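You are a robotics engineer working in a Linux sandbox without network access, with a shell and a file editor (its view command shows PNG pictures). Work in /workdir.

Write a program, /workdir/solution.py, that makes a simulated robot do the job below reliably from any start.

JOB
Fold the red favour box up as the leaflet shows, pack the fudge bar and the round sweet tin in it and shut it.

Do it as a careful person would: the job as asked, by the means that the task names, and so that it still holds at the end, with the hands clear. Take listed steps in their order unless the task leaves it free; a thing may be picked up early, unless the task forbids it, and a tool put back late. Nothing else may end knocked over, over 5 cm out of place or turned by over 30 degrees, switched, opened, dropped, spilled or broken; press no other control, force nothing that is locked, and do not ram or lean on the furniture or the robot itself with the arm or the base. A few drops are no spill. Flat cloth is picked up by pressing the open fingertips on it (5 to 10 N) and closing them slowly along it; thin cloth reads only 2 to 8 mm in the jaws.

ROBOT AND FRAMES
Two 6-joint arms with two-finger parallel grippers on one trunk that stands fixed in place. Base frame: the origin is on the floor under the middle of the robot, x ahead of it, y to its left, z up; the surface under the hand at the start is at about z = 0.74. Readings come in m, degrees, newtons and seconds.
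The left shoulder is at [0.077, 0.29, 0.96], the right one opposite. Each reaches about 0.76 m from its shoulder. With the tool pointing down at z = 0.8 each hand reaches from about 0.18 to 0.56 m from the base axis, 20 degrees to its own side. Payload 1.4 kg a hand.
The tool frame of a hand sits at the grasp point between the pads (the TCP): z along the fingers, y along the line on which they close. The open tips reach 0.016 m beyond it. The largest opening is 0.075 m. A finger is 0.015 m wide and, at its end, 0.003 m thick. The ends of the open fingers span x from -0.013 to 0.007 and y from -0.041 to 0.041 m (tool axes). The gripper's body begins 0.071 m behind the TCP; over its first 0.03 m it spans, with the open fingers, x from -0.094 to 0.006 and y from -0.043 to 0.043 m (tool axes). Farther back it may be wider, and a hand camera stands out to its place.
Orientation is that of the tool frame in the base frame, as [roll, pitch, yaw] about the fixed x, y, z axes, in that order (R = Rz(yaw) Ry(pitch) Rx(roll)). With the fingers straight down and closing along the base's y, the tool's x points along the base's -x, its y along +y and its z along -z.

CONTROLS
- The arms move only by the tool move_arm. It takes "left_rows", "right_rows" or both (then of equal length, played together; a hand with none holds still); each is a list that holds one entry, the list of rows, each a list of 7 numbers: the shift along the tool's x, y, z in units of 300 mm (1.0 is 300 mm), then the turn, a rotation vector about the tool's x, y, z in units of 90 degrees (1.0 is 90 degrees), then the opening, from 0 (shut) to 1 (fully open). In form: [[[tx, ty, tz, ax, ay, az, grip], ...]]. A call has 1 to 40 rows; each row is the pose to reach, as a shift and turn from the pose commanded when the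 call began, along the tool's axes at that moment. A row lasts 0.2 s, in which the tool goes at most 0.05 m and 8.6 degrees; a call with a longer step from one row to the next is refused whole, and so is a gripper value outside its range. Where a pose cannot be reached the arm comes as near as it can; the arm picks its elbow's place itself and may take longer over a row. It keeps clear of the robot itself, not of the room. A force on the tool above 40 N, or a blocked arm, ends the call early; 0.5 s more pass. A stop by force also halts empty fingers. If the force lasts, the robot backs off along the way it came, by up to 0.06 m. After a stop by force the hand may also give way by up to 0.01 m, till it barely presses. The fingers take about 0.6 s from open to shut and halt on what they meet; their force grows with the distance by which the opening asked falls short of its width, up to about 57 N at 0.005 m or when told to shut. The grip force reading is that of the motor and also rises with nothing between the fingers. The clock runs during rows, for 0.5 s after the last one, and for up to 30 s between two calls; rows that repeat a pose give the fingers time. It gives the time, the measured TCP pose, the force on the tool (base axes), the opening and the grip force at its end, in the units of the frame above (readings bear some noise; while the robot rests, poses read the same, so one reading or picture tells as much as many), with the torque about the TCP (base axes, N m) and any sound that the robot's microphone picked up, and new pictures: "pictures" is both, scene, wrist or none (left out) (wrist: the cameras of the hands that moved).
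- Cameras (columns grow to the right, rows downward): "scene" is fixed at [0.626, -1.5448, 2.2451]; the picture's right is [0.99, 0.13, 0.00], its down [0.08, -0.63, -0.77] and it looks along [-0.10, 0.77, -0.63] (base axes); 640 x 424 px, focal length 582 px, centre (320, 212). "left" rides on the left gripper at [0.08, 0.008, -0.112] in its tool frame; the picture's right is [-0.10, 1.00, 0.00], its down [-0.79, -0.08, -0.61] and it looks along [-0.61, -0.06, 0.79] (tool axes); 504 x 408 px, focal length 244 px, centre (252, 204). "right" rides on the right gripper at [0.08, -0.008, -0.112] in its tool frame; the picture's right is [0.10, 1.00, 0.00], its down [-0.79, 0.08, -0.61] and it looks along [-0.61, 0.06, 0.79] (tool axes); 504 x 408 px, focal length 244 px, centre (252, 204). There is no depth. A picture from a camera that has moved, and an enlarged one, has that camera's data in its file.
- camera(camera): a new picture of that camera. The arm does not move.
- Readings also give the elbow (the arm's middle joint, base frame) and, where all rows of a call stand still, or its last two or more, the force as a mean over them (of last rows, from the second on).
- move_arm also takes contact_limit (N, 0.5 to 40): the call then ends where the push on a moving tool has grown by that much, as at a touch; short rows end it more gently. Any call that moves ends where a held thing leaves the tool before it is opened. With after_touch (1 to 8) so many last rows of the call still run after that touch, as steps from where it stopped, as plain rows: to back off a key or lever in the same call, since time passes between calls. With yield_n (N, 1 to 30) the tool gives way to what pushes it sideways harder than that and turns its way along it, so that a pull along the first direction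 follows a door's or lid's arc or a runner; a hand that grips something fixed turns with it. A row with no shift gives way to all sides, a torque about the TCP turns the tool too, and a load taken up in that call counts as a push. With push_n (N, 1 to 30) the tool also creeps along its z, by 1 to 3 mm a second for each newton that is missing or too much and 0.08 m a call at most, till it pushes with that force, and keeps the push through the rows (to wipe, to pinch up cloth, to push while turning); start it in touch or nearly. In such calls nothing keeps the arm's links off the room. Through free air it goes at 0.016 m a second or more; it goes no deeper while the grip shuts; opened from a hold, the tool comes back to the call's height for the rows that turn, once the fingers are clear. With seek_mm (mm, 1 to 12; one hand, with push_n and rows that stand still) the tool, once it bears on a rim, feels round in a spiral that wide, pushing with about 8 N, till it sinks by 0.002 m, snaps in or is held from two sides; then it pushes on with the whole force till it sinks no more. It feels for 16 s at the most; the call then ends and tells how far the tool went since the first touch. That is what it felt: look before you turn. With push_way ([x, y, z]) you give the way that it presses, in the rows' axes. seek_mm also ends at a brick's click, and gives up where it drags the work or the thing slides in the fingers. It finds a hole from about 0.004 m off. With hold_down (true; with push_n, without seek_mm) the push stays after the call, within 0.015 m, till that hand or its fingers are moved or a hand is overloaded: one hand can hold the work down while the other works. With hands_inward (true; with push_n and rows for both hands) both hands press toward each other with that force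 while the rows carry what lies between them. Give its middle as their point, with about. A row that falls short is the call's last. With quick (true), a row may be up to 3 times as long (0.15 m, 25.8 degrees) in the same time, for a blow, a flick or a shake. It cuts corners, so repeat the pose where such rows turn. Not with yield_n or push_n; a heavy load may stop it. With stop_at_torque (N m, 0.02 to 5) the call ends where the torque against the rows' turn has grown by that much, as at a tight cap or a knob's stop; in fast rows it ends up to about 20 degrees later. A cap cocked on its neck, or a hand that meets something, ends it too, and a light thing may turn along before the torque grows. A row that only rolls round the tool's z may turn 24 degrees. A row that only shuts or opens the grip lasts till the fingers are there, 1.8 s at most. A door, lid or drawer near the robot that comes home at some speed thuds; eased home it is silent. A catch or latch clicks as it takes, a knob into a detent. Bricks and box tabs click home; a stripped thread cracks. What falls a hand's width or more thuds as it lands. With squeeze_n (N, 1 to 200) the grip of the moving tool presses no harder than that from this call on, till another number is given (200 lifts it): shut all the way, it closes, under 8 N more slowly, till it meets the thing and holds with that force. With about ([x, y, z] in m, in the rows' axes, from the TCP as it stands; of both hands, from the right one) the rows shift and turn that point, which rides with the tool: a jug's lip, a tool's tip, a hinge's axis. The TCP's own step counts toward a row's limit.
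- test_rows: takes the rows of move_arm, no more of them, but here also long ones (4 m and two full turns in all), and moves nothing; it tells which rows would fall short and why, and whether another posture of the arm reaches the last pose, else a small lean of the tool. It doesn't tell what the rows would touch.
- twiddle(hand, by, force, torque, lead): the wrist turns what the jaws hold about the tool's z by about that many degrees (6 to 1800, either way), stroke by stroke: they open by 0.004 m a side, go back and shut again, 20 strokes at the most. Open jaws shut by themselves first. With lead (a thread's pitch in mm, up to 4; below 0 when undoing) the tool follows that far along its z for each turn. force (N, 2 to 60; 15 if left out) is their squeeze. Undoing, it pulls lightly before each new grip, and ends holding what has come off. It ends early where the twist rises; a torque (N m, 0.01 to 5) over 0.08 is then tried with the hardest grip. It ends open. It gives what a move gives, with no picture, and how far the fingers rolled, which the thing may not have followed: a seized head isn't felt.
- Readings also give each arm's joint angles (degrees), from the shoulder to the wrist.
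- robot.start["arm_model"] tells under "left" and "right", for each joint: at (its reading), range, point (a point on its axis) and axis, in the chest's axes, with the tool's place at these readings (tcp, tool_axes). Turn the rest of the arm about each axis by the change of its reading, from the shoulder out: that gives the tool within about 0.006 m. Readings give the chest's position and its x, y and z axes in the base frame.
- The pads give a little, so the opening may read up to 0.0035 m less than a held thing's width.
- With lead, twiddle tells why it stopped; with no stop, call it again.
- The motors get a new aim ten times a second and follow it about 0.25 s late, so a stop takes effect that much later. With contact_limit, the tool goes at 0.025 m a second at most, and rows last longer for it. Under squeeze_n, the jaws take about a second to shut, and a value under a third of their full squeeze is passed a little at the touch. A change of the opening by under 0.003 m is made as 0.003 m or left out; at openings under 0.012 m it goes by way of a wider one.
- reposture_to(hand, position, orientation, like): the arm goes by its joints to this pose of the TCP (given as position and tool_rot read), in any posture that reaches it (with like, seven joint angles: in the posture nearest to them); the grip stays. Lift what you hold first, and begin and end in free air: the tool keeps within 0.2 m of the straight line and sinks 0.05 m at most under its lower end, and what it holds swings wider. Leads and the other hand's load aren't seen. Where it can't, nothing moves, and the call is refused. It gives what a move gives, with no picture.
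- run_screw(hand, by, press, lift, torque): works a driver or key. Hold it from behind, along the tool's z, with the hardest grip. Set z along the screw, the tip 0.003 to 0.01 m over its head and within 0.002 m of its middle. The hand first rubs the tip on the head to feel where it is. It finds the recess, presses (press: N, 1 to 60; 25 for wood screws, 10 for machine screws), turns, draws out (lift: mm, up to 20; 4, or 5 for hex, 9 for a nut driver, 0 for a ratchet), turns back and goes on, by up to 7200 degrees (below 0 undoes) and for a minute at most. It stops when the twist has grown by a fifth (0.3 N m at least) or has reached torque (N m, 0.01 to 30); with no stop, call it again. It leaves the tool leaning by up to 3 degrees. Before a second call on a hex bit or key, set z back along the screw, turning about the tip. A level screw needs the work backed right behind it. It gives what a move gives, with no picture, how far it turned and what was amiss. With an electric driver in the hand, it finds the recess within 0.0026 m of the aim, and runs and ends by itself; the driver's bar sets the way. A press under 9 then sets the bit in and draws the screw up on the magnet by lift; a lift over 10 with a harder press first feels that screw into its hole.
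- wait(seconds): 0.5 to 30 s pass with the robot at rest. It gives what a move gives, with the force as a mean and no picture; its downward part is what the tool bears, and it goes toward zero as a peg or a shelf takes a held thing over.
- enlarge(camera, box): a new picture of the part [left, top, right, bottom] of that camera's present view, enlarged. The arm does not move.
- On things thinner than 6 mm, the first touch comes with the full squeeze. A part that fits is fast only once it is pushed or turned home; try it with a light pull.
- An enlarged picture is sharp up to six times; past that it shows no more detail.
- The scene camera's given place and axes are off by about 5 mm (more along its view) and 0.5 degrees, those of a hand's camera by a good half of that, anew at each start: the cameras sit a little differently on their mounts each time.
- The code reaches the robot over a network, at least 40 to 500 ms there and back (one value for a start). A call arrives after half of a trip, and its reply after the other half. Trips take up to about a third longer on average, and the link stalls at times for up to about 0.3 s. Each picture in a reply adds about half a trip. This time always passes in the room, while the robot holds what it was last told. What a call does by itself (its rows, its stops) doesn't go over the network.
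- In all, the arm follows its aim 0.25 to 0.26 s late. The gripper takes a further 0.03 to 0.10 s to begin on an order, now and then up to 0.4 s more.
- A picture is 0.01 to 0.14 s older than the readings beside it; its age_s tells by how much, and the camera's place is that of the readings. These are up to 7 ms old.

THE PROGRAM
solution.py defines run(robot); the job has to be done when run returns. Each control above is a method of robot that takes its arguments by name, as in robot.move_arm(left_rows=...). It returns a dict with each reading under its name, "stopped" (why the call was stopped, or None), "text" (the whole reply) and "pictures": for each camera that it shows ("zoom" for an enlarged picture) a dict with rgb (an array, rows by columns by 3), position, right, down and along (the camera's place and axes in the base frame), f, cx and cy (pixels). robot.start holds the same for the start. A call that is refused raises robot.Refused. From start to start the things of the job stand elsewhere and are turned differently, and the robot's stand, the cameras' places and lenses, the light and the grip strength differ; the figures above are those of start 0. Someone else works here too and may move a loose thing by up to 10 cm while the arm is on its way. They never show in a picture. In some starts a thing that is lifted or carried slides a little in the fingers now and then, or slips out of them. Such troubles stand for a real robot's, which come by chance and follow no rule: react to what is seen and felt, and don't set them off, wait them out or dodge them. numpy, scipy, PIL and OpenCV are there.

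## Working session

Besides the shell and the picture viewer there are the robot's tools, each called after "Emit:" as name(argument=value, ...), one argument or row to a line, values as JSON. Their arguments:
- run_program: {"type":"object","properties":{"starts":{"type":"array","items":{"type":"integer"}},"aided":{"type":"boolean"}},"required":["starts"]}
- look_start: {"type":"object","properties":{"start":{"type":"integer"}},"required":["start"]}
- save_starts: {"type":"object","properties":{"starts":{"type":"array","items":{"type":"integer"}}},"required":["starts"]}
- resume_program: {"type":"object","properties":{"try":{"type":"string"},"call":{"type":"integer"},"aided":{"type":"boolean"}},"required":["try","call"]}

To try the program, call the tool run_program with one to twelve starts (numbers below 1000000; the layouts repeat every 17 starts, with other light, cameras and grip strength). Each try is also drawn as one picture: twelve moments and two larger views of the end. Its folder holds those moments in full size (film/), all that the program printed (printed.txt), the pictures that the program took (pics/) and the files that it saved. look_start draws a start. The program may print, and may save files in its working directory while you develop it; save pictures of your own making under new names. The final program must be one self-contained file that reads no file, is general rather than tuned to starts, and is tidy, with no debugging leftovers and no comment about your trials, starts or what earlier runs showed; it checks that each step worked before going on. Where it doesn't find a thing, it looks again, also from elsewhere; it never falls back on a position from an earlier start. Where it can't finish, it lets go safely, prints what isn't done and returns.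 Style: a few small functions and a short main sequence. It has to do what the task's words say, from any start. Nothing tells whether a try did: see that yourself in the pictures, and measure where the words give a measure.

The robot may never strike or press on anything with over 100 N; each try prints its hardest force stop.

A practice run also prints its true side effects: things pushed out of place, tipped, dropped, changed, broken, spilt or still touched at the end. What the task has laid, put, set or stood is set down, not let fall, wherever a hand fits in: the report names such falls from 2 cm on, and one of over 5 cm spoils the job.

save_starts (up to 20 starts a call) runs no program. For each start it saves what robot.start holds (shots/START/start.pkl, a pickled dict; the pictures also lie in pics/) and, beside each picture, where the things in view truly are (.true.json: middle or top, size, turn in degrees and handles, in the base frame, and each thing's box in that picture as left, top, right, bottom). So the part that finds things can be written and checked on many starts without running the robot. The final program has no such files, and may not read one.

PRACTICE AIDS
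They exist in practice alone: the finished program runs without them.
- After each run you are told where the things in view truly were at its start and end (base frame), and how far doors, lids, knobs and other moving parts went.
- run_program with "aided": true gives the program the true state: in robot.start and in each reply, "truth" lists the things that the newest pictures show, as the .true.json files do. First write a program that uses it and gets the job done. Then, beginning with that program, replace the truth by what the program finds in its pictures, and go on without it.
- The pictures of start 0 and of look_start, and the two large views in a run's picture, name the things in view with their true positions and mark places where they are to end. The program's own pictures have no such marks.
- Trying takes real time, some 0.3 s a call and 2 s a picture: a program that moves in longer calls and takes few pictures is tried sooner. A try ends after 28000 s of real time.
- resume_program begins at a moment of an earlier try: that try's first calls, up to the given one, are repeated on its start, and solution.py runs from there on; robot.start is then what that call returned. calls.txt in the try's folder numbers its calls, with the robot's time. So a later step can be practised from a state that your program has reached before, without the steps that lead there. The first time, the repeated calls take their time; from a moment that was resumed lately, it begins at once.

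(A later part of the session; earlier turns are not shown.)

Emit:
run_program(
  starts=[0,5,12],
  aided=true,
)

```text
start 0: the program ran to its end; ended at 179 s after 128 calls; force stops 0; side effects: favour is still touched; picture: runs/053_start0/film.png
truly, at the start (base frame, m): red favour box middle [0.265, 0.124, 0.741], turned -60.0 degrees; fudge bar middle [0.551, -0.088, 0.758], turned -94.0 degrees; red favour box inside top [0.269, 0.126, 0.743], turned -60.0 degrees; round sweet tin middle [0.655, -0.102, 0.759], turned -98.0 degrees; red favour box right inner wall middle [0.372, -0.059, 0.741], turned to 0.0 degrees (shut 90.0, open 0.0); red favour box right front ear middle [0.249, -0.042, 0.741], turned to -0.0 degrees (shut 90.0, open 0.0); red favour box right wall top middle [0.354, -0.029, 0.741], turned to 0.0 degrees (shut 90.0, open 0.0); red favour box right outer wall middle [0.336, 0.002, 0.741], turned to 0.0 degrees (shut 90.0, open 0.0); red favour box back wall middle [0.351, 0.174, 0.741], turned to -0.0 degrees (shut 90.0, open 0.0); red favour box right back ear middle [0.418, 0.057, 0.741], turned to 0.0 degrees (shut 90.0, open 0.0); red favour box front wall middle [0.18, 0.074, 0.741], turned to 0.0 degrees (shut 90.0, open 0.0); red favour box left back ear middle [0.282, 0.29, 0.741], turned to 0.0 degrees (shut 90.0, open 0.0); red favour box lid middle [0.435, 0.223, 0.741], turned to 0.0 degrees (shut 90.0, open 0.0); red favour box left outer wall middle [0.194, 0.246, 0.741], turned to 0.0 degrees (shut 90.0, open 0.0); red favour box right lid wing middle [0.497, 0.119, 0.741], turned to 0.0 degrees (shut 90.0, open 0.0); red favour box left lid wing middle [0.375, 0.328, 0.741], turned to 0.0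 degrees (shut 90.0, open 0.0)
truly, at the end (base frame, m): red favour box middle [0.312, 0.099, 0.741], turned -82.0 degrees; fudge bar middle [0.557, -0.094, 0.758], turned -94.0 degrees; red favour box inside top [0.316, 0.1, 0.743], turned -82.0 degrees; round sweet tin middle [0.661, -0.108, 0.759], turned -97.0 degrees; red favour box right outer wall middle [0.331, -0.041, 0.742], turned to 0.7 degrees (shut 90.0, open 0.0); red favour box right front ear middle [0.258, -0.044, 0.772], turned to -1.0 degrees (shut 90.0, open 0.0); red favour box right wall top middle [0.336, -0.076, 0.742], turned to 0.3 degrees (shut 90.0, open 0.0); red favour box front wall middle [0.24, 0.09, 0.773], turned to 79.0 degrees (shut 90.0, open 0.0); red favour box right inner wall middle [0.34, -0.111, 0.743], turned to 0.2 degrees (shut 90.0, open 0.0); red favour box right back ear middle [0.427, -0.022, 0.743], turned to 1.3 degrees (shut 90.0, open 0.0); red favour box left front ear middle [0.222, 0.223, 0.772], turned to -1.0 degrees (shut 90.0, open 0.0); red favour box back wall middle [0.411, 0.112, 0.743], turned to 2.1 degrees (shut 90.0, open 0.0); red favour box left outer wall middle [0.294, 0.239, 0.742], turned to 0.3 degrees (shut 90.0, open 0.0); red favour box left wall top middle [0.289, 0.274, 0.742], turned to -0.2 degrees (shut 90.0, open 0.0); red favour box left inner wall middle [0.284, 0.309, 0.742], turned to -0.3 degrees (shut 90.0, open 0.0); red favour box right lid wing middle [0.524, 0.005, 0.749], turned to 6.4 degrees (shut 90.0, open 0.0)
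truly, parts that move: red favour box right inner wall turns from 90 (shut) to 0 (open) degrees: 0 at the start, 0 to 0.2 on the way, 0.2 at the end; red favour box right front ear turns from 90 (shut) to 0 (open) degrees: -0 at the start, -12.2 to -0 on the way, -1 at the end; red favour box right wall top turns from 90 (shut) to 0 (open) degrees: 0 at the start, 0 to 0.3 on the way, 0.3 at the end; red favour box right outer wall turns from 90 (shut) to 0 (open) degrees: 0 at the start, 0 to 2.1 on the way, 0.7 at the end; red favour box back wall turns from 90 (shut) to 0 (open) degrees: -0 at the start, -0 to 6.7 on the way, 2.1 at the end; red favour box right back ear turns from 90 (shut) to 0 (open) degrees: 0 at the start, 0 to 1.3 on the way, 1.3 at the end; red favour box front wall turns from 90 (shut) to 0 (open) degrees: 0 at the start, 0 to 142.2 on the way, 79 at the end; red favour box left back ear turns from 90 (shut) to 0 (open) degrees: 0 at the start, 0 to 0.2 on the way, 0.1 at the end

start 5: the program ran to its end; ended at 143 s after 104 calls; force stops 0; side effects: none; picture: runs/053_start5/film.png
truly, at the start (base frame, m): red favour box middle [0.261, 0.248, 0.741], turned -32.0 degrees; fudge bar middle [0.459, -0.063, 0.758], turned -174.0 degrees; red favour box inside top [0.263, 0.252, 0.743], turned -32.0 degrees; round sweet tin middle [0.463, -0.168, 0.759], turned -178.0 degrees; red favour box back wall middle [0.313, 0.333, 0.741], turned to -0.0 degrees (shut 90.0, open 0.0); red favour box right outer wall middle [0.381, 0.174, 0.741], turned to 0.0 degrees (shut 90.0, open 0.0); red favour box right back ear middle [0.427, 0.26, 0.741], turned to 0.0 degrees (shut 90.0, open 0.0); red favour box front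 wall middle [0.209, 0.164, 0.741], turned to 0.0 degrees (shut 90.0, open 0.0); red favour box right wall top middle [0.411, 0.155, 0.741], turned to 0.0 degrees (shut 90.0, open 0.0); red favour box right front ear middle [0.324, 0.094, 0.741], turned to -0.0 degrees (shut 90.0, open 0.0); red favour box right inner wall middle [0.441, 0.136, 0.741], turned to 0.0 degrees (shut 90.0, open 0.0); red favour box lid middle [0.364, 0.415, 0.741], turned to 0.0 degrees (shut 90.0, open 0.0); red favour box left outer wall middle [0.141, 0.323, 0.741], turned to 0.0 degrees (shut 90.0, open 0.0); red favour box left back ear middle [0.198, 0.402, 0.741], turned to 0.0 degrees (shut 90.0, open 0.0); red favour box right lid wing middle [0.468, 0.352, 0.741], turned to 0.0 degrees (shut 90.0, open 0.0); water jug middle [0.425, -0.665, 0.865], turned 135.0 degrees
truly, at the end (base frame, m): red favour box middle [0.283, 0.201, 0.742], turned -30.0 degrees; fudge bar middle [0.459, -0.063, 0.758], turned -174.0 degrees; red favour box inside top [0.285, 0.205, 0.743], turned -30.0 degrees; round sweet tin middle [0.463, -0.168, 0.759], turned -178.0 degrees; red favour box front wall middle [0.235, 0.118, 0.755], turned to 25.0 degrees (shut 90.0, open 0.0); red favour box right front ear middle [0.353, 0.052, 0.755], turned to 0.1 degrees (shut 90.0, open 0.0); red favour box right outer wall middle [0.405, 0.131, 0.742], turned to 0.1 degrees (shut 90.0, open 0.0); red favour box right wall top middle [0.436, 0.113, 0.742], turned to -0.0 degrees (shut 90.0, open 0.0); red favour box right inner wall middle [0.467, 0.096, 0.742], turned to -0.0 degrees (shut 90.0, open 0.0); red favour box right back ear middle [0.449, 0.219, 0.742], turned to 0.1 degrees (shut 90.0,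 open 0.0); red favour box back wall middle [0.332, 0.287, 0.742], turned to -0.0 degrees (shut 90.0, open 0.0); red favour box left front ear middle [0.119, 0.186, 0.755], turned to 0.2 degrees (shut 90.0, open 0.0); red favour box left outer wall middle [0.161, 0.271, 0.742], turned to 0.1 degrees (shut 90.0, open 0.0); red favour box left wall top middle [0.13, 0.289, 0.742], turned to 0.0 degrees (shut 90.0, open 0.0); sweets parts board middle [0.461, -0.113, 0.744], turned -178.0 degrees; red favour box left back ear middle [0.215, 0.353, 0.742], turned to 0.1 degrees (shut 90.0, open 0.0)
truly, parts that move: red favour box back wall turns from 90 (shut) to 0 (open) degrees: -0 at the start, -0 to -0 on the way, -0 at the end; red favour box right outer wall turns from 90 (shut) to 0 (open) degrees: 0 at the start, 0 to 0.6 on the way, 0.1 at the end; red favour box right back ear turns from 90 (shut) to 0 (open) degrees: 0 at the start, 0 to 0.1 on the way, 0.1 at the end; red favour box front wall turns from 90 (shut) to 0 (open) degrees: 0 at the start, 0 to 57.8 on the way, 25 at the end; red favour box right wall top turns from 90 (shut) to 0 (open) degrees: 0 at the start, 0 to 0 on the way, -0 at the end; red favour box right front ear turns from 90 (shut) to 0 (open) degrees: -0 at the start, -0 to 0.1 on the way, 0.1 at the end; red favour box right inner wall turns from 90 (shut) to 0 (open) degrees: 0 at the start, 0 to 0 on the way, -0 at the end; red favour box lid turns from 90 (shut) to 0 (open) degrees: 0 at the start, 0 to 0 on the way, 0 at the end

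start 12: the program ran to its end; ended at 314 s after 218 calls; force stops 1, the hardest at 40 N; side effects: favour front is still touched; favour right inner is still touched; picture: runs/053_start12/film.png
truly, at the start (base frame, m): red favour box middle [0.444, 0.228, 0.741], turned -76.0 degrees; fudge bar middle [0.495, -0.188, 0.758], turned 148.0 degrees; red favour box inside top [0.447, 0.229, 0.743], turned -76.0 degrees; round sweet tin middle [0.434, -0.274, 0.759], turned 144.0 degrees; shredded paper tuft middle [0.378, -0.616, 0.983], turned -60.0 degrees; left small pail handle middle [0.397, -0.658, 0.929], turned to -0.0 degrees (shut 0.0, open 266.0); small tin pail middle [0.362, -0.678, 0.925], turned -60.0 degrees; red favour box front wall middle [0.348, 0.204, 0.741], turned to 0.0 degrees (shut 90.0, open 0.0); shredded paper tuft middle [0.424, -0.695, 0.983], turned -60.0 degrees; red favour box right front ear middle [0.381, 0.073, 0.741], turned to -0.0 degrees (shut 90.0, open 0.0); red favour box left front ear middle [0.316, 0.335, 0.741], turned to -0.0 degrees (shut 90.0, open 0.0); red favour box right outer wall middle [0.477, 0.091, 0.741], turned to 0.0 degrees (shut 90.0, open 0.0); water jug middle [-0.02, -0.57, 0.865], turned 90.0 degrees; red favour box right wall top middle [0.486, 0.056, 0.741], turned to 0.0 degrees (shut 90.0, open 0.0); red favour box left outer wall middle [0.41, 0.365, 0.741], turned to 0.0 degrees (shut 90.0, open 0.0); sweets parts board middle [0.466, -0.229, 0.744], turned 144.0 degrees
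truly, at the end (base frame, m): red favour box middle [0.35, 0.187, 0.742], turned -88.0 degrees; fudge bar middle [0.495, -0.188, 0.758], turned 148.0 degrees; red favour box inside top [0.354, 0.187, 0.743], turned -88.0 degrees; round sweet tin middle [0.434, -0.274, 0.759], turned 144.0 degrees; red favour box right inner wall middle [0.358, -0.016, 0.782], turned to 7.7 degrees (shut 90.0, open 0.0); red favour box right wall top middle [0.357, 0.013, 0.763], turned to 8.5 degrees (shut 90.0, open 0.0); red favour box left front ear middle [0.301, 0.298, 0.778], turned to 73.0 degrees (shut 90.0, open 0.0); red favour box front wall middle [0.277, 0.184, 0.773], turned to 78.4 degrees (shut 90.0, open 0.0); red favour box right outer wall middle [0.356, 0.047, 0.751], turned to 17.7 degrees (shut 90.0, open 0.0); red favour box right back ear middle [0.415, 0.073, 0.783], turned to 68.1 degrees (shut 90.0, open 0.0); red favour box right front ear middle [0.31, 0.071, 0.778], turned to 71.7 degrees (shut 90.0, open 0.0); red favour box left outer wall middle [0.345, 0.327, 0.742], turned to 0.8 degrees (shut 90.0, open 0.0); red favour box left wall top middle [0.343, 0.363, 0.742], turned to 1.1 degrees (shut 90.0, open 0.0); red favour box left back ear middle [0.406, 0.305, 0.783], turned to 68.5 degrees (shut 90.0, open 0.0); red favour box left inner wall middle [0.342, 0.399, 0.744], turned to 0.9 degrees (shut 90.0, open 0.0); red favour box back wall middle [0.434, 0.19, 0.769], turned to 57.2 degrees (shut 90.0, open 0.0)
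truly, parts that move: left small pail handle turns from 0 (shut) to 266 (open) degrees: -0 at the start, -0 to -0 on the way, -0 at the end; red favour box front wall turns from 90 (shut) to 0 (open) degrees: 0 at the start, 0 to 143.4 on the way, 78.4 at the end; red favour box right front ear turns from 90 (shut) to 0 (open) degrees: -0 at the start, -15 to 72.5 on the way, 71.7 at the end; red favour box left front ear turns from 90 (shut) to 0 (open) degrees: -0 at the start, -15 to 73.9 on the way, 73 at the end; red favour box right outer wall turns from 90 (shut) to 0 (open) degrees: 0 at the start, 0 to 17.7 on the way, 17.7 at the end; red favour box right wall top turns from 90 (shut) to 0 (open) degrees: 0 at the start, 0 to 8.5 on the way, 8.5 at the end; red favour box left outer wall turns from 90 (shut) to 0 (open) degrees: 0 at the start, 0 to 5 on the way, 0.8 at the end; red favour box left inner wall turns from 90 (shut) to 0 (open) degrees: 0 at the start, -0.1 to 0.9 on the way, 0.9 at the end
```

```bash
cd /workdir/dev; ./logs 053; grep -h sight ../runs/053*/log.txt; echo; tail -n 22 ../runs/053_start0/log.txt | cut -c1-130; echo;  grep -v "^+" ../runs/053_start5/log.txt | tail -n 14 | cut -c1-130; echo; tail -n 14 ../runs/053_start12/log.txt | cut -c1-130; grep -h " drag " ../runs/053*/log.txt | grep -v look
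```

```text
== 053_start0
MARK sur 45 t=58 [265 124 -60]
! 105 look fold_front_wall 194/202 48/50 89/97  d -5 0 -1
MARK front 105 t=128 [308 119 -75] fw:85
? plan fold_back_wall l 0:c28h47 1:c24 2:c23
!NOTE 128 left hand out of reach, approached as far as the arm can: row 6 (row 6: the arm would meet the robot's body; short by 0.008 m and 3.0 degree
! <run_path>.Failed: the left hand was stopped on its way
== 053_start12
! 45 sight fudge 0.68 MISSED
MARK sur 47 t=57 [444 228 -76]
!LIMIT left [110.8  47.7  41.5  -2.6  54.1  49.8]
!LIMIT left [109.8  48.7  42.9  -2.2  54.   50. ]
!LIMIT left [110.8  48.   42.   -2.2  54.   50. ]
!LIMIT left [109.7  48.9  43.3  -1.8  53.9  50.1]
!LIMIT left [101.5  37.4  24.7 -13.8  48.   51. ]
!LIMIT left [99.3 43.8 34.3 -6.  49.1 53.3]
MARK front 121 t=144 [364 176 -75 z4 t2] fw:84 row:2
? plan fold_back_wall l 9:h24
MARK back 149 t=198 [357 177 -75] fw:80 bw:66
MARK ears 210 t=298 [365 191 -87] fw:83 bw:57 rfe:72 rbe:68 lfe:73 lbe:69
!NOTE 218 stopped in row 3 (left hand): the force on the tool passed its limit at 40 N (the readings are from after the stop); the commanded pose is n
! <run_path>.Failed: the left hand was stopped on its way
== 053_start5
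? plan stand_by l 0:j20
? plan stand_by l 0:j18
! 43 sight sweet 1.38 MISSED
MARK sur 47 t=66 [261 248 -32]
! plan ratchet_front l 0:h316
! plan ratchet_front l 0:h217
? plan ratchet_front l 0:h97
!NOTE 104 left hand out of reach, approached as far as the arm can: row 16 (row 16: the arm would meet the other arm; short by 0.007 m and 1.0 degrees
! <run_path>.Failed: the left hand was stopped on its way
+ 43 sight sweet 1.96 d -3 -4 0
+ 45 sight fudge 1.07 d -3 -3 1 0
+ 43 sight sweet 1.80 d 2 -1 0
! 45 sight fudge 0.68 MISSED
+ 47 sight fudge 1.60 d 4 -1 1 0
! 43 sight sweet 1.38 MISSED
+ 45 sight sweet 2.01 d 1 1 0
+ 47 sight fudge 1.39 d 3 -1 1 2

+ 99 look carry 184/193 50/52 88/99  d -1 0 0
. 100 end_front l 61 -29 24 e 0 3 -3 F 1 1 12 w3.6 [316 122 -73] fw:140 rfe:-5 
. 102 end_front l 57 -78 43 e -3 -4 0 F 2 0 0 w2.9 [303 120 -76] fw:87 rfe:-1 
! 105 look fold_front_wall 194/202 48/50 89/97  d -5 0 -1
MARK front 105 t=128 [308 119 -75] fw:85
. 106 let_go l 46 -73 97 e 3 4 0 F 0 -1 -1 w39.7 [308 120 -75] fw:79 
+ 110 look hold 183/187 166/170 99/148  d 0 -1 0 fw:79/79
+ 114 look hold 184/187 168/170 54/90  d 0 -1 0
. 115 hold r 56 -72 30 e 1 1 0 F -1 1 2 w2.3 [309 120 -75] 
. 116 end_front r 57 -69 29 e 2 2 -1 F 0 -2 11 w2.3 [310 121 -75] fw:81 
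? plan fold_back_wall l 0:c28h47 1:c24 2:c23
+ 120 look fold_back_wall 167/172 25/28 14/16  d -1 1 0
. 121 lip_under r 78 -62 96 e 5 1 -2 F 0 2 -2 w2.3 [318 108 -77 z66 t17] fw:79 l:2 
. 122 lip_under l -58 298 51 e -6 6 1 F -4 0 2 w74.9 [317 96 -81 z62 t17] fw:81 bw:3 llw:5 
. 123 lip_under r 68 -80 29 e 11 -8 -2 F 11 -6 24 w2.5 [312 101 -82 z10 t9] fw:92 row:2 
. 124 let_go r 86 -85 79 e -2 1 -1 F -2 2 0 w40.5 [312 99 -82 z7 t4] fw:79 
. 126 pin r 97 -28 -3 e 1 -3 -4 F 5 -4 20 w0.0 [312 99 -82] bw:7 llw:8 
!NOTE 128 left hand out of reach, approached as far as the arm can: row 6 (row 6: the arm would meet the robot's body; short by 0.
. 128 back_wall l -81 -95 148 e 0 0 0 F 0 0 1 w74.9  bw:2 l:-0 rlw:6 
! <run_path>.Failed: the left hand was stopped on its way
. 128  l -81 -95 148 e 0 0 0 F 0 0 1 w74.9  
. 128  r 97 -28 -3 e 1 -3 -4 F 3 -3 19 w0.0  

. 84 het_front l 55 -67 -1 e -5 2 -2 F -3 0 14 w75.0  
. 85 het_front l 56 -70 0 e -4 -1 -2 F 1 -2 9 w68.3 [282 197 -31] 
. 86 het_front l 55 -57 -6 e -5 4 -7 F -1 -3 10 w50.4 [283 199 -30] fw:11 
. 87 het_front l 60 -69 50 e 0 0 -1 F -3 1 0 w75.0 [283 200 -30] 
? plan ratchet_front l 0:h97
. 95 het_front l 56 -68 6 e -4 1 -1 F -1 0 1 w75.0  
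. 97 het_front l 58 -69 -1 e -2 0 -2 F 0 0 15 w75.0  
. 98 het_front l 58 -69 -1 e -2 0 -2 F 0 -3 14 w68.7 [283 199 -30] 
. 99 het_front l 59 -60 -3 e -1 1 -4 F 0 -7 15 w60.3 [283 200 -30] fw:58 
. 100 het_front l 62 -71 49 e 2 -2 -2 F -2 2 -1 w75.0 [283 201 -30] fw:25 
!NOTE 104 left hand out of reach, approached as far as the arm can: row 16 (row 16: the arm would meet the other arm; short by 0.0
! <run_path>.Failed: the left hand was stopped on its way
. 104  l 71 -72 53 e 0 0 0 F -2 3 0 w75.0  
. 104  r 125 -194 239 e -2 -2 1 F 1 -2 0 w75.0  

. 202 end_front l -57 -73 29 e 0 3 0 F -3 3 7 w2.2 [365 190 -88] fw:83 
+ 206 look sweep 196/204 45/53 98/135  d 0 1 0
. 207 sweep r 128 -22 31 e -1 3 -1 F -1 3 -1 w0.0 [365 191 -87] rfe:72 
+ 210 look sweep 173/183 45/57 85/93  d 1 1 0 rfe:73/72
MARK ears 210 t=298 [365 191 -87] fw:83 bw:57 rfe:72 rbe:68 lfe:73 lbe:69
. 211 end_front l -56 -74 28 e 0 3 0 F -1 1 10 w2.2 [365 190 -88] fw:75 
+ 215 look raise_flap 224/236 44/64 102/107  d 0 1 0
. 216 lip_under l -68 -73 59 e -5 4 -1 F -1 -1 -1 w2.2 [364 199 -86 z27 t11] fw:68 low:4 
. 217 lip_under r 193 0 11 e 1 0 -3 F 1 -1 2 w0.0 [360 195 -87 z28 t11] 
!NOTE 218 stopped in row 3 (left hand): the force on the tool passed its limit at 40 N (the readings are from after the stop); the
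. 218 lip_under l -52 -85 29 e 0 0 0 F 0 -3 4 w2.2 [350 187 -88] fw:78 row:18 rwt:8 riw:8 low:1 
! <run_path>.Failed: the left hand was stopped on its way
. 218  l -52 -85 29 e 0 0 0 F 0 -3 4 w2.2  
. 218  r 193 0 12 e 1 0 -2 F 1 -1 1 w0.0  
. 51 drag l 26 101 61 e 0 1 -1 F 1 0 -2 w0.0 [303 128 -59] 
. 59 drag l 9 60 61 e 0 1 -1 F 1 0 -2 w0.0 [309 128 -59] 
. 53 drag l -11 3 61 e 0 0 -1 F -1 -1 -2 w0.0 [423 228 -76] 
. 61 drag l -5 28 61 e -1 1 0 F 0 0 -2 w0.0 [420 228 -76] 
. 69 drag l -3 32 61 e 0 1 0 F 0 0 -1 w0.0 [418 228 -76] 
. 53 drag l 64 -3 61 e 0 1 0 F 0 -1 -1 w0.0 [277 200 -31] 
. 61 drag l 17 36 62 e 1 1 0 F 0 0 -2 w0.0 [280 194 -31] 
```

```bash
cd /workdir/dev; cp /tmp/rooms.pkl rooms.pkl; cat > /tmp/e.py <<'E'
from ed import *
s=open('harness.py').read();i=s.index("    if 'mujoco' in sys.modules and")
open('harness.py','w').write(s[:i]+'''    return r
def _surveyed(room,panels):
    if not LOCAL(sys._getframe(1).f_locals['rig']): return _survey(room,panels)
    room.__dict__.update(pickle.load(open('/workdir/dev/rooms.pkl','rb'))[START%17])
Room.survey=_surveyed
''')
sub('go.py',"f'\\nTODO=","f'\\nSTART={start}\\nTODO=")
sub('harness.py',"l[:150].replace('; the commanded pose is now the measured one','')","re.sub(r'; the commanded.*|\\(the readings are.*|out of reach, approached as far as the arm can: row \\d+|the force on the tool passed its limit','',l)[:150]")
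E
./py /tmp/e.py; grep -h -A0 "het_front l" ../runs/053*/log.txt | awk 'NR%5==3||NR%5==4||NR%5==0' | cut -d' ' -f5- | paste - - - | sed 's/\[[^]]*\]//g' | cut -c1-150;  ./two 0 5 sur-back set="SPLIT=('slip_under',);FILM=('slip_under','pin');EYE=(-.3,.6,.2)"; grep -h slip_ /tmp/o0; grep -h lip_under /tmp/o0; python3 -c "
import util,glob
util.montage(sorted(glob.glob('/tmp/loc0/z*.png'))[:6],3,'/workdir/pics/z.png')"
```

```text
56 -71 -1 e -4 -2 -2 F -2 -2 16 w69.0  	55 -57 -7 e -5 5 -9 F -1 -3 7 w49.6  fw:12 	59 -71 51 e -1 -2 0 F 2 0 0 w74.9  
57 -70 -1 e -3 -1 -2 F 0 0 13 w74.9  	57 -70 -1 e -3 -1 -2 F -1 -1 11 w66.3  	56 -62 -2 e -4 0 -3 F 4 -3 10 w58.5  fw:61 
58 -73 7 e -2 -4 0 F 0 -1 0 w74.9  	59 -71 -1 e -1 -2 -2 F -2 -2 18 w74.9  	59 -72 -1 e -1 -3 -2 F -1 -2 12 w67.0  
--	59 -73 50 e -1 -4 -1 F 2 1 0 w75.1  	--
58 -70 0 e -2 -1 -1 F 1 -1 16 w67.1  	--	56 -64 -1 e -4 -3 -2 F 1 -5 13 w60.5  fw:54 
--	0:h316	--
58 -69 -1 e -2 0 -2 F 1 -2 9 w70.3  	57 -52 -8 e -3 9 -9 F -1 -3 9 w47.3  	62 -72 50 e 2 -3 -1 F -3 1 0 w75.0  
--	56 -68 7 e -4 1 0 F 1 0 1 w75.0  	55 -67 -1 e -5 2 -2 F -3 0 14 w75.0  
60 -69 50 e 0 0 -1 F -3 1 0 w75.0  	--	0:h97
58 -69 -1 e -2 0 -2 F 0 0 15 w75.0  	58 -69 -1 e -2 0 -2 F 0 -3 14 w68.7  	59 -60 -3 e -1 1 -4 F 0 -7 15 w60.3  fw:58 
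== 0
MARK sur 45 t=48 [265 124 -60]
MARK front 97 t=100 [303 76 -61 z2 t2] fw:79 rfe:-3 lfe:-3
! plan fold_back_wall l 9:h1615
MARK back 127 t=151 [312 78 -63] fw:72 bw:54 l:3 tf:3 rlw:2
 real 49s
== 5
MARK sur 45 t=44 [261 248 -32]
! plan ratchet_front l 0:h1197
! plan ratchet_front l 0:h744
MARK front 105 t=105 [308 182 -32 z1 t1] fw:81 rfe:-3 lfe:-3
! plan fold_back_wall l 9:h657
MARK back 135 t=156 [313 185 -34] fw:72 bw:63 l:3 rfe:-2 lfe:-3
 real 52s
. 113 lip_under <6 0 8|8 0 -6> r 74 -64 97 e 2 0 -3 F 0 0 0 w2.3 [316 69 -62 z64 t17] fw:78 bw:4 rlw:4 
. 114 lip_under <-7 -5 5|5 -8 0> l -99 294 46 e 0 0 0 F 0 0 0 w75.0 [315 69 -62 z62 t17] 
. 115 lip_under <-8 -3 5|3 -10 -1> l -43 286 46 e 0 0 0 F 0 0 0 w75.0 [315 68 -62 z59 t17] l:3 
. 116 lip_under <4 -1 9|9 1 -4> r 54 -71 34 e -1 3 2 F 0 0 1 w2.4 [311 78 -63 z2 t1] fw:81 
. 117 lip_under <4 -1 9|9 1 -4> r 55 -72 32 e 0 1 -1 F -1 1 15 w2.3 [310 77 -63] 
```

View /workdir/pics/z.png

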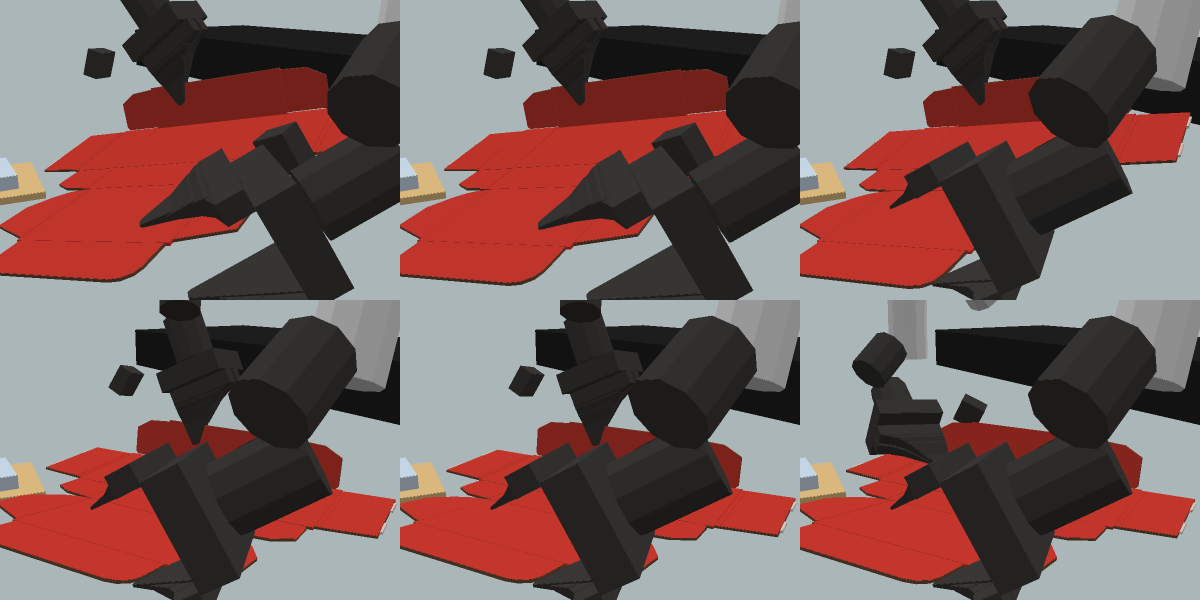

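```bash
cd /workdir/dev; cat > bw.py <<'E'
from dry import *
R=pickle.load(open('rooms.pkl','rb'));_ra=rig_at
import dry
def room_of(s):
    room=Room();room.__dict__.update(R[s]);t=util.truth(s)
    for n,tn in zip(GOODS,('fudge bar','round sweet tin')): x=t[tn];room.things[n]=pose(np.add(x['centre'],SIZES[n]*Z/2),x['yaw']*Z)
    return room
def ra(p,**k): r=_ra(p,**k);r.room=ROOM;return r
dry.rig_at=ra
if __name__=='__main__':
  for s in map(int,sys.argv[1:]):
    ROOM=room_of(s);out=[]
    for yaw in range(-80,-20,8):
        o=f'{s} yaw {yaw}:'
        for x in(.29,.31,.33,.35,.37):
            best=(-1,0)
            for y in np.arange(-.04,.3,.01):
                P=panel_poses(on_table(x,y,yaw),[80]+[0]*15);g=min(min(ROOM.gap(apply(T,RIMS[n][0][::2])).min() for n,T in P.items()),ROOM.to_edge[cell_of(apply(P['floor'],.8*PANELS['floor'].outline))].min())
                sc=min(g,.012)-.01*y
                if sc>best[0]: best=(sc,y,g)
            if best[2]>-.005:
                c=cost(back,(x,best[1],yaw));i=np.argmax([c.sum() for n,c,q in LOG]);o+=f' ({x*100:.0f},{best[1]*100:.0f} g{best[2]*1000:.0f}) {c:.0f}'+f"{'jch'[LOG[i][1].argmax()]}{i}"*bool(c>20)
        print(o,flush=True)
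E
./py bw.py 0 5 > /tmp/a & ./py bw.py 10 8 > /tmp/b; wait; cat /tmp/a /tmp/b
```

```text
0 yaw -80: (29,12 g16) 114h21 (31,12 g18) 25c6 (33,12 g21) 250c5 (35,12 g6) 245c5
0 yaw -72: (29,9 g18) 1369h21 (31,9 g20) 57h21 (33,11 g12) 26c6 (35,12 g5) 281c14
0 yaw -64: (29,6 g20) 1615h21 (31,6 g12) 1615h21 (33,13 g5) 232c6
0 yaw -56: (29,5 g12) 1615h21 (31,15 g6) 1353h21
0 yaw -48: (29,15 g19) 1394h21 (31,15 g9) 1394h21 (33,15 g-5) 533h21
0 yaw -40: (29,14 g17) 1394h21 (31,15 g7) 1331h21
0 yaw -32: (29,14 g17) 1394h21 (31,16 g5) 590h21
10 yaw -80: (29,13 g21) 269c5 (31,13 g12) 269c5 (33,14 g11) 309c6 (35,14 g-5) 359c14 (37,14 g-5) 9088h5
10 yaw -72: (29,9 g12) 1369h21 (31,10 g12) 56h21 (33,11 g12) 262c6 (35,11 g4) 274c6 (37,14 g-5) 9999j3
10 yaw -64: (29,6 g16) 1615h21 (31,7 g13) 1143h21 (33,10 g20) 232c6 (35,10 g7) 247c5
10 yaw -56: (29,3 g18) 1615h21 (31,7 g18) 1615h21 (33,8 g10) 468c21 (35,7 g-4) 250h21
10 yaw -48: (29,0 g17) 1394h21 (31,5 g12) 1394h21 (33,4 g-2) 533h21
10 yaw -40: (29,1 g15) 1394h21 (31,14 g5) 1331h21
10 yaw -32: (29,13 g15) 1394h21 (31,13 g4) 590h21
10 yaw -24: (29,14 g11) 9999j4 (31,13 g-0) 9999j4
8 yaw -80: (29,19 g16) 264c21 (31,21 g15) 25c6 (33,24 g7) 294c6
8 yaw -72: (29,21 g13) 1368h21 (31,25 g14) 255c6 (33,25 g-5) 352c14
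8 yaw -64: (29,24 g12) 1615h21 (31,25 g-1) 1086h21
8 yaw -56: (29,25 g13) 1615h21 (31,25 g3) 1351h21
8 yaw -48: (29,25 g16) 1394h21 (31,26 g5) 1394h21
8 yaw -40: (29,25 g14) 1394h21 (31,25 g-0) 1331h21
8 yaw -32: (29,26 g15) 9999j4 (31,25 g5) 9999j4 (33,23 g1) 9999j4 (35,22 g-5) 9999j4
8 yaw -24: (29,23 g14) 9999j4 (31,22 g12) 9999j4 (33,22 g14) 9999j4 (35,21 g7) 9999j4 (37,19 g3) 9999j4Traceback (most recent call last):
  File "/workdir/dev/bw.py", line 22, in <module>
    c=cost(back,(x,best[1],yaw));i=np.argmax([c.sum() for n,c,q in LOG]);o+=f' ({x*100:.0f},{best[1]*100:.0f} g{best[2]*1000:.0f}) {c:.0f}'+f"{'jch'[LOG[i][1].argmax()]}{i}"*bool(c>20)
                                   ~~~~~~~~~^^^^^^^^^^^^^^^^^^^^^^^^^^^^
    return _wrapfunc(a, 'argmax', axis=axis, out=out, **kwds)
    return _wrapit(obj, method, *args, **kwds)
    result = getattr(arr, method)(*args, **kwds)
ValueError: attempt to get argmax of an empty sequence
```

```bash
cd /workdir/dev; cat > /tmp/e.py <<'E'
from ed import *
fn('g','''
def lift_far_end(rig, far):
    """The open left jaws take the tuck flap between them and, with the floor pinned, turn the back wall to this angle."""
    def fork(angle, give=12, back=0):
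        tuck = rig.panels({"back wall": angle, "lid": give})["tuck flap"]
        step = one_finger(apply(tuck, mm(-62, 288, 0)), tuck[:3, 2], JAWS, give / 7 * tuck[:3, 2],
                          rig.panels({"back wall": angle + 7, "lid": give}), 35)
        return step._replace(pose=step.pose @ pose(-back * Z))

    def low(x):
        return one_finger(apply(rig.box, mm(x, 292, 14)), Z, JAWS, 0 * Z, rig.panels({"back wall": 12}), 32)

    start, rest = rig.angle("back wall"), rest_after(far)
    steps = [*map(fork, np.linspace(start + 8, far, 6)), fork((far + rest) / 2, 2), fork(rest - 8, 0), fork(rest - 8, 0, 0.06)]
    if start < 15:
        hold(rig.right)
        steps = approach(rig.left, low(-115), low(-62), *steps)
        slip_under(rig.left, steps[:2], 28, 17)
    else:
        steps = approach(rig.left, fork(start - 7, 0, 0.06), fork(start - 7, 0), *steps)
        rig.left.move(*steps[:2])
    let_go(rig.right)
    pin(rig.right, *({"back wall": angle, "lid": 12} for angle in (far - 26, far)))
    rig.expect({"back wall": rest, "lid": 0})
    rig.left.move(*steps[2:-3])
    rig.call("wait", seconds=2)
    rig.left.move(*steps[-3:])
    rig.right.move(Step(rig.right.tool))
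    rig.look()
    require(rig, "back wall", rest - 12)


def fold_back_wall(rig):
    if rig.angle("back wall") < 15:
        carry(rig.right, WALL_ZONE)
        lift_far_end(rig, 76)
    carry(rig.right, SIDE_ZONE)
    lift_far_end(rig, 128)
''','fold_back_wall')
sub('g','(0.31, -0.06, -72), (0.355, 0.21, -47)','(0.295, -0.06, -57), (0.355, 0.23, -40)')
sub('f','holder.move(Step(level), Step(level, 0, -12 * Z))','holder.move(Step(level), pace=0.008)')
E
./py /tmp/e.py; cat > /tmp/t.py <<'E'
from dry import *
def b1(p): r=rig_at(p,fw=80);lift_far_end(r,76)
def b2(p): r=rig_at(p,fw=80,bw=32);hold(r.right);lift_far_end(r,128)
if sys.argv[1]=='1':
  for p in[(x,y,a) for a in(-32,-45,-57,-66) for x,y in((.29,.05),(.29,.2),(.355,.05),(.355,.22))]: detail(b1,p)
else:
  for p in[(x,y,-90) for x in(.33,.35,.39) for y in(0,.12,.24)]: detail(b2,p)
E
./py /tmp/t.py 1 >/tmp/a & ./py /tmp/t.py 2 > /tmp/b; wait; cat /tmp/a /tmp/b
```

```text
b1 (0.29, 0.05, -32) 0hold:j26 4slip:j10000 10let_:j18
b1 (0.29, 0.2, -32) 4slip:j17
the right hand cannot reach its work
b1 (0.355, 0.05, -32)
b1 (0.355, 0.22, -32) 4slip:j10000
b1 (0.29, 0.05, -45)
b1 (0.29, 0.2, -45)
b1 (0.355, 0.05, -45)
b1 (0.355, 0.22, -45) 4slip:j8
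b1 (0.29, 0.05, -57)
b1 (0.29, 0.2, -57)
b1 (0.355, 0.05, -57)
b1 (0.355, 0.22, -57)
b1 (0.29, 0.05, -66)
b1 (0.29, 0.2, -66)
b1 (0.355, 0.05, -66)
b1 (0.355, 0.22, -66)
b2 (0.33, 0, -90) 9pin:j9
b2 (0.33, 0.12, -90)
b2 (0.33, 0.24, -90)
b2 (0.35, 0, -90)
b2 (0.35, 0.12, -90)
b2 (0.35, 0.24, -90)
b2 (0.39, 0, -90)
b2 (0.39, 0.12, -90)
b2 (0.39, 0.24, -90)
```

```bash
cd /workdir/dev; ls ../runs/053_start5/film | tr '\n' ' '; tail -n 2 ../runs/053_start5/calls.txt | cut -c1-400; cat > /tmp/t.py <<'E'
from ld import *
f=looks('053_start5')[-1];r=replay(f);r.room=Room()
for a in r.arms: print(a.joints)
a=r.left;B=hull(a.links(a.joints),JAWS);O=hull(r.right.links(r.right.joints),JAWS)
d=cdist(B,O)-BALL_RADIUS-BALL_RADIUS[:,None];i,j=np.unravel_index(d.argmin(),d.shape);print(d.min(),BALL_LINK[i],BALL_CENTRE[i]*1000,BALL_LINK[j],BALL_CENTRE[j]*1000)
print((norm(B-B.clip(*BEAM),axis=1)-BALL_RADIUS).min())
E
./py /tmp/t.py
```

```text
00_0s.png 01_20s.png 02_37s.png 03_44s.png 04_54s.png 05_68s.png 06_86s.png 07_99s.png 08_112s.png 09_118s.png 10_134s.png 11_143s.png 103 137.7 s camera
104 142.9 s move_arm
[-43.8  18.6 124.1  24.1  -2.9 -11.1]
[ 24.5  10.6 102.6  50.6 -48.2  12. ]
0.024514888427452183 3 [-60.   0.  74.] 6 [-7.  1. 10.]
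0.011107364801490435
```

```bash
cd /workdir/dev; cat > /tmp/e.py <<'E'
from ed import *
fn('e','''
def stand_by(arm, aside=0.24):
    """Take the hand out of the other's way, to where it sees the box."""
    box = arm.rig.box
    watch(arm, (0.3, box[1, 3] - 0.04 - aside * arm.side, 0.98), apply(box, (0, 0.02, 0.04)))
''')
sub('g','        stand_by(rig.right)\n','        stand_by(rig.right, 0.36)\n')
sub('g','squeeze_n=14','squeeze_n=16')
sub('g','(0.295, -0.06, -57), (0.355, 0.23, -40)','(0.295, -0.06, -60), (0.355, 0.23, -44)')
sub('c','''        leave, arrive = self.escape(self.aim, self.jaws), self.escape(end, step.jaws)
''','''        room = self.clearance(np.r_[[self.aim], self.line(self.aim, end, 0.01)], max(self.jaws, step.jaws))
        direct = (room > np.minimum(room[0], room[-1]).clip(0.008, 0.028) - 0.003).all()
        leave, arrive = ([self.aim], [end]) if direct else (self.escape(self.aim, self.jaws), self.escape(end, step.jaws))
''')
E
./py /tmp/e.py; ./py pl.py | cut -d'|' -f1-4;  cat > /tmp/t.py <<'E'
from ld import *
I=[]
for f in sorted(glob.glob('/workdir/runs/053*/sight*')):
    st,t,V=load(f);I.append(V[-1].rgb[:330])
grid(I,4,scale=.6)
E
./py /tmp/t.py
```

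```text
0 [ 26.9  12.4 -59.9] | 32 13 -60 g5 | 29 7 -62 g26 | 34 6 -86 
2 [ 26.5  24.7 -28.5] | 31 25 -28 | 30 21 -45 | 35 20 -90 
3 [ 28.4  -6.  -72.2] | 35 4 -72 | 35 4 -60 | 35 3 -87 
5 [ 26.5  24.8 -32. ] | 29 19 -32 g10 | 28 19 -34 g14 h23 | 33 26 -86 g23 
7 [ 27.7  19.9 -77.8] | 34 19 -78 g21 | 29 13 -60 | 34 13 -86 
8 [31.4 19.3 -6.6] | 29 25 -7 | 28 25 -41 g18 | 33 22 -98 
10 [ 26.4  14.9 -37. ] | 31 13 -37 g5 | 28 14 -41 g18 h23 | 34 12 -88 
11 [ 36.2  19.7 -89.1] | 36 20 -89 | 34 21 -60 | 35 19 -87 
12 [ 44.6  22.4 -76.1] | 41 22 -76 | 37 18 -63 | 38 20 -86 
13 [ 35.3  25.5 -61.7] | 34 23 -62 | 33 21 -52 | 35 19 -88 
15 [ 34.8  24.4 -38.2] | 34 23 -38 | 33 21 -45 | 37 20 -87 
16 [ 41.4  21.3 -58.4] | 41 21 -58 | 35 22 -53 | 36 21 -87 
```

View /workdir/pics/z.png

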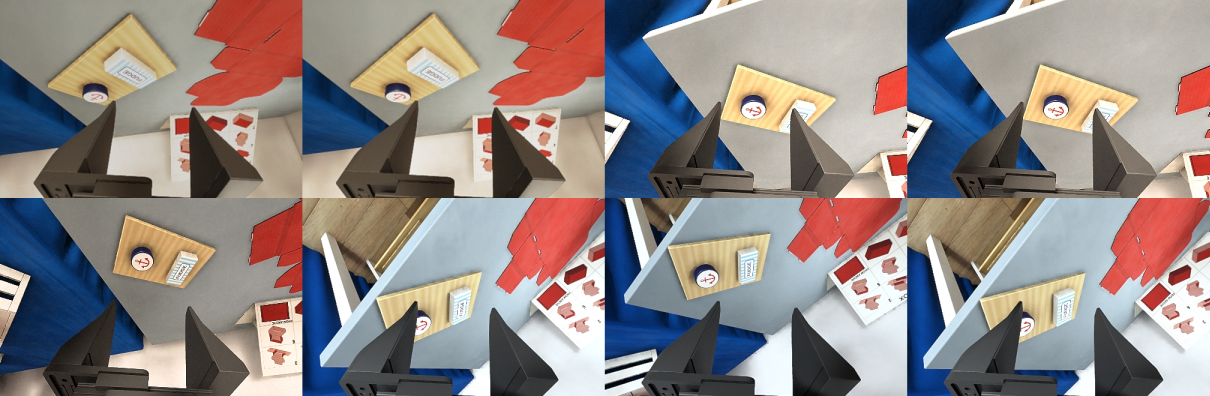

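```bash
cd /workdir/dev; cat > /tmp/e.py <<'E'
from ed import *
sub('e','np.array([0, -sin(15), cos(15)])','np.array([0, -sin(19), cos(19)])')
sub('e','sights @ SIGHT > cos(15)','sights @ SIGHT > cos(12)')
sub('d','"fudge bar": 1.05, "sweet tin": 1.5','"fudge bar": 0.92, "sweet tin": 1.45')
E
./py /tmp/e.py; B=2 ./two 0 5 sur-back;  B=2 ./two 8 10 sur-back
```

```text
== 0
MARK sur 45 t=50 [265 124 -60]
. 83 oop_front l 60 -72 40 e 0 5 1 F 0 0 1 w2.3 [334 149 -61 z1 t1] fw:72 
. 87 carry l 104 -137 42 e 0 4 1 F 0 1 1 w2.4 [298 81 -59 z2 t2] 
MARK front 97 t=106 [299 81 -59 z2 t2] fw:80 rfe:-3 lfe:-3
. 158 t_far_end l -110 151 215 e 0 0 0 F 0 0 0 w75.0  bw:63 l:3 low:-0 Lf+/tf=1
. 159 t_far_end r 96 -25 2 e 0 0 0 F 0 0 0 w-1.8  fw:72 Rf+/f=1 Rf-/f=22
MARK back 162 t=197 [359 67 -86] fw:72 bw:63 l:3
 real 65s
== 5
? plan stand_by l 0:j56
? plan stand_by l 0:j52
MARK sur 45 t=57 [261 248 -32]
. 83 oop_front l 61 -63 45 e 1 14 6 F 1 1 2 w2.3 [317 213 -29] fw:70 
. 87 carry l 44 -98 48 e 2 4 1 F 0 0 1 w2.3 [289 200 -28 z1 t1] 
MARK front 97 t=112 [290 202 -28 z1 t1] fw:80 rfe:-3 lfe:-3
. 127 t_far_end l -93 251 152 e 0 0 0 F 0 0 0 w75.0  
. 128 t_far_end r 96 -29 1 e 0 0 0 F 0 1 5 w-1.8  Rf+/f=15 Rf-/f=12
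! Failed: the back wall is not folded far enough
. 131  l -93 242 152 e 0 0 0 F 0 0 0 w75.0  
. 131  r 99 -37 1 e 0 0 0 F 0 1 5 w-1.8  
 real 48s
== 8
MARK sur 45 t=45 [314 193 -7]
. 83 oop_front l 61 -59 46 e 1 18 7 F 0 3 7 w2.5 [296 292 -7] fw:69 
. 87 carry l 9 -146 49 e 2 4 1 F 0 1 1 w2.4 [284 241 -39] 
MARK front 97 t=98 [286 241 -39] fw:81 rfe:-3 lfe:-3
? plan stand_by l 0:j53
. 127 t_far_end l -96 247 150 e 0 0 0 F 0 0 0 w75.0  bw:32 l:2 Lf+/tf=1
. 128 t_far_end r 97 -28 0 e 0 0 0 F 0 0 0 w-1.8  Rf+/f=14 Rf-/f=11
? plan stand_by l 0:j35
. 158 t_far_end l -97 137 210 e 0 0 0 F 0 0 0 w75.0  fw:72 rfe:-1 
. 159 t_far_end r 97 -5 2 e 0 0 0 F 0 0 0 w-1.8  Rf+/f=29 Rf-/f=1
! Failed: the back wall is not folded far enough
. 162  l -96 135 210 e 0 0 0 F 0 0 0 w75.0  
. 162  r 97 -8 2 e 0 0 0 F 0 0 0 w-1.8  
 real 68s
== 10
? plan stand_by l 0:j21
? plan stand_by l 0:j20
MARK sur 45 t=58 [265 150 -37]
. 83 oop_front l 60 -62 45 e 0 15 7 F 0 3 6 w2.4 [316 157 -36] fw:69 
. 87 carry l 67 -178 48 e 1 5 1 F 0 1 1 w2.3 [291 65 -55] 
MARK front 97 t=117 [292 66 -55] fw:82 rfe:-4 lfe:-4
. 152 t_far_end l -102 150 224 e 0 0 0 F 0 0 0 w75.0  fw:72 bw:68 l:3 Lf-/tf=1
. 153 t_far_end r 96 -25 2 e 0 0 0 F 1 -1 2 w-1.8  Rf+/f=1 Rf-/f=23
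MARK back 156 t=200 [355 69 -84] fw:72 bw:68 l:3 tf:4 rlw:-2 lfe:-2
 real 72s
```

```bash
cd /workdir/dev; tail -n 16 /tmp/loc5/log.txt | cut -c1-130| head -13; echo; tail -n 16 /tmp/loc8/log.txt | cut -c1-130 | head -13
```

```text
. 110 end_front r 56 -72 32 e 0 0 -1 F 0 0 10 w2.3  
+ 113 look carry 188/213 120/124 21/23  d 0 0 0
. 114 end_front r 55 -70 32 e 0 -1 -1 F 0 0 10 w2.4  
+ 118 look lift_far_end 198/214 42/43 22/25  d 0 -1 0
. 119 lip_under r 76 -58 98 e 4 1 -2 F 0 0 -2 w2.4 [303 182 -35 z45 t15] fw:76 bw:5 l:5 rlw:2 lfe:1 
. 120 lip_under l -50 290 50 e 0 0 0 F 0 0 0 w75.0 [303 182 -35 z46 t15] 
. 121 lip_under r 52 -66 35 e -3 3 2 F 0 0 1 w2.3 [280 197 -35 z4 t2] fw:81 bw:-0 l:0 lbe:4 low:2 lwt:2 liw:2 llw:4 
. 122 let_go r 75 -73 85 e 0 0 0 F 0 0 0 w40.0 [281 200 -35] fw:74 
. 124 pin r 96 -29 1 e 0 -4 0 F 0 0 23 w-1.8  Rf+/f=14 Rf-/f=9
. 125 t_far_end l -57 49 235 e 0 -5 1 F 0 0 0 w75.0  
. 127 t_far_end l -93 251 152 e 0 0 0 F 0 0 0 w75.0  
. 128 t_far_end r 96 -29 1 e 0 0 0 F 0 1 5 w-1.8  Rf+/f=15 Rf-/f=12
+ 131 look lift_far_end 211/247 82/84 37/45  d 0 0 0 fw:73/73 bw:1/-0 l:-1/-0

. 140 hold r 55 -76 31 e 0 0 1 F 1 -1 2 w2.4  fw:72 
. 141 end_front r 54 -69 33 e 0 2 0 F -1 0 10 w2.4 [293 257 -48] fw:80 
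. 142 carry r 38 -71 34 e -1 2 2 F 0 0 1 w2.4 [342 224 -98 z1 t1] bw:30 l:0 
. 143 end_front r 53 -71 32 e 1 0 -2 F -1 -1 9 w2.3 [342 223 -98] 
+ 146 look carry 211/216 162/174 42/43  d 0 0 0
+ 150 look lift_far_end 187/191 42/42 40/41  d 0 1 0
. 151 t_far_end l -44 262 118 e 0 0 0 F 0 0 0 w75.0  bw:24 l:-2 Lf+/tf=1
. 152 let_go r 78 -79 81 e 0 0 0 F 0 0 0 w40.0 [344 222 -97 z1 t1] fw:74 
. 154 pin r 98 -5 2 e 2 0 0 F 12 -2 30 w-2.0 [344 223 -97] rlw:1 Rf+/f=30 Rf-/f=3
. 156 t_far_end l -70 -129 132 e -1 -3 -2 F 0 0 0 w75.0 [345 223 -97] low:0 Lf+/tf=1
. 158 t_far_end l -97 137 210 e 0 0 0 F 0 0 0 w75.0  fw:72 rfe:-1 
. 159 t_far_end r 97 -5 2 e 0 0 0 F 0 0 0 w-1.8  Rf+/f=29 Rf-/f=1
+ 162 look lift_far_end 191/192 120/126 45/49  d 0 1 0 fw:72/72 bw:25/25 l:-2/-2
```

```bash
cd /workdir/dev; cat >> exp.py <<'E'
def st_tip(rig):
    carry(rig.left,((.29,.15,-45),(.295,.155,-44)));hold(rig.right)
    for a in(70,60,52,45,60,82): bend_front(rig.right,(a,3));rig.call('camera',camera='scene');show(rig.right,a)
E
python3 go.py real 0 tip from=front@053
```

```text
resume try 053_start0 call 105
```

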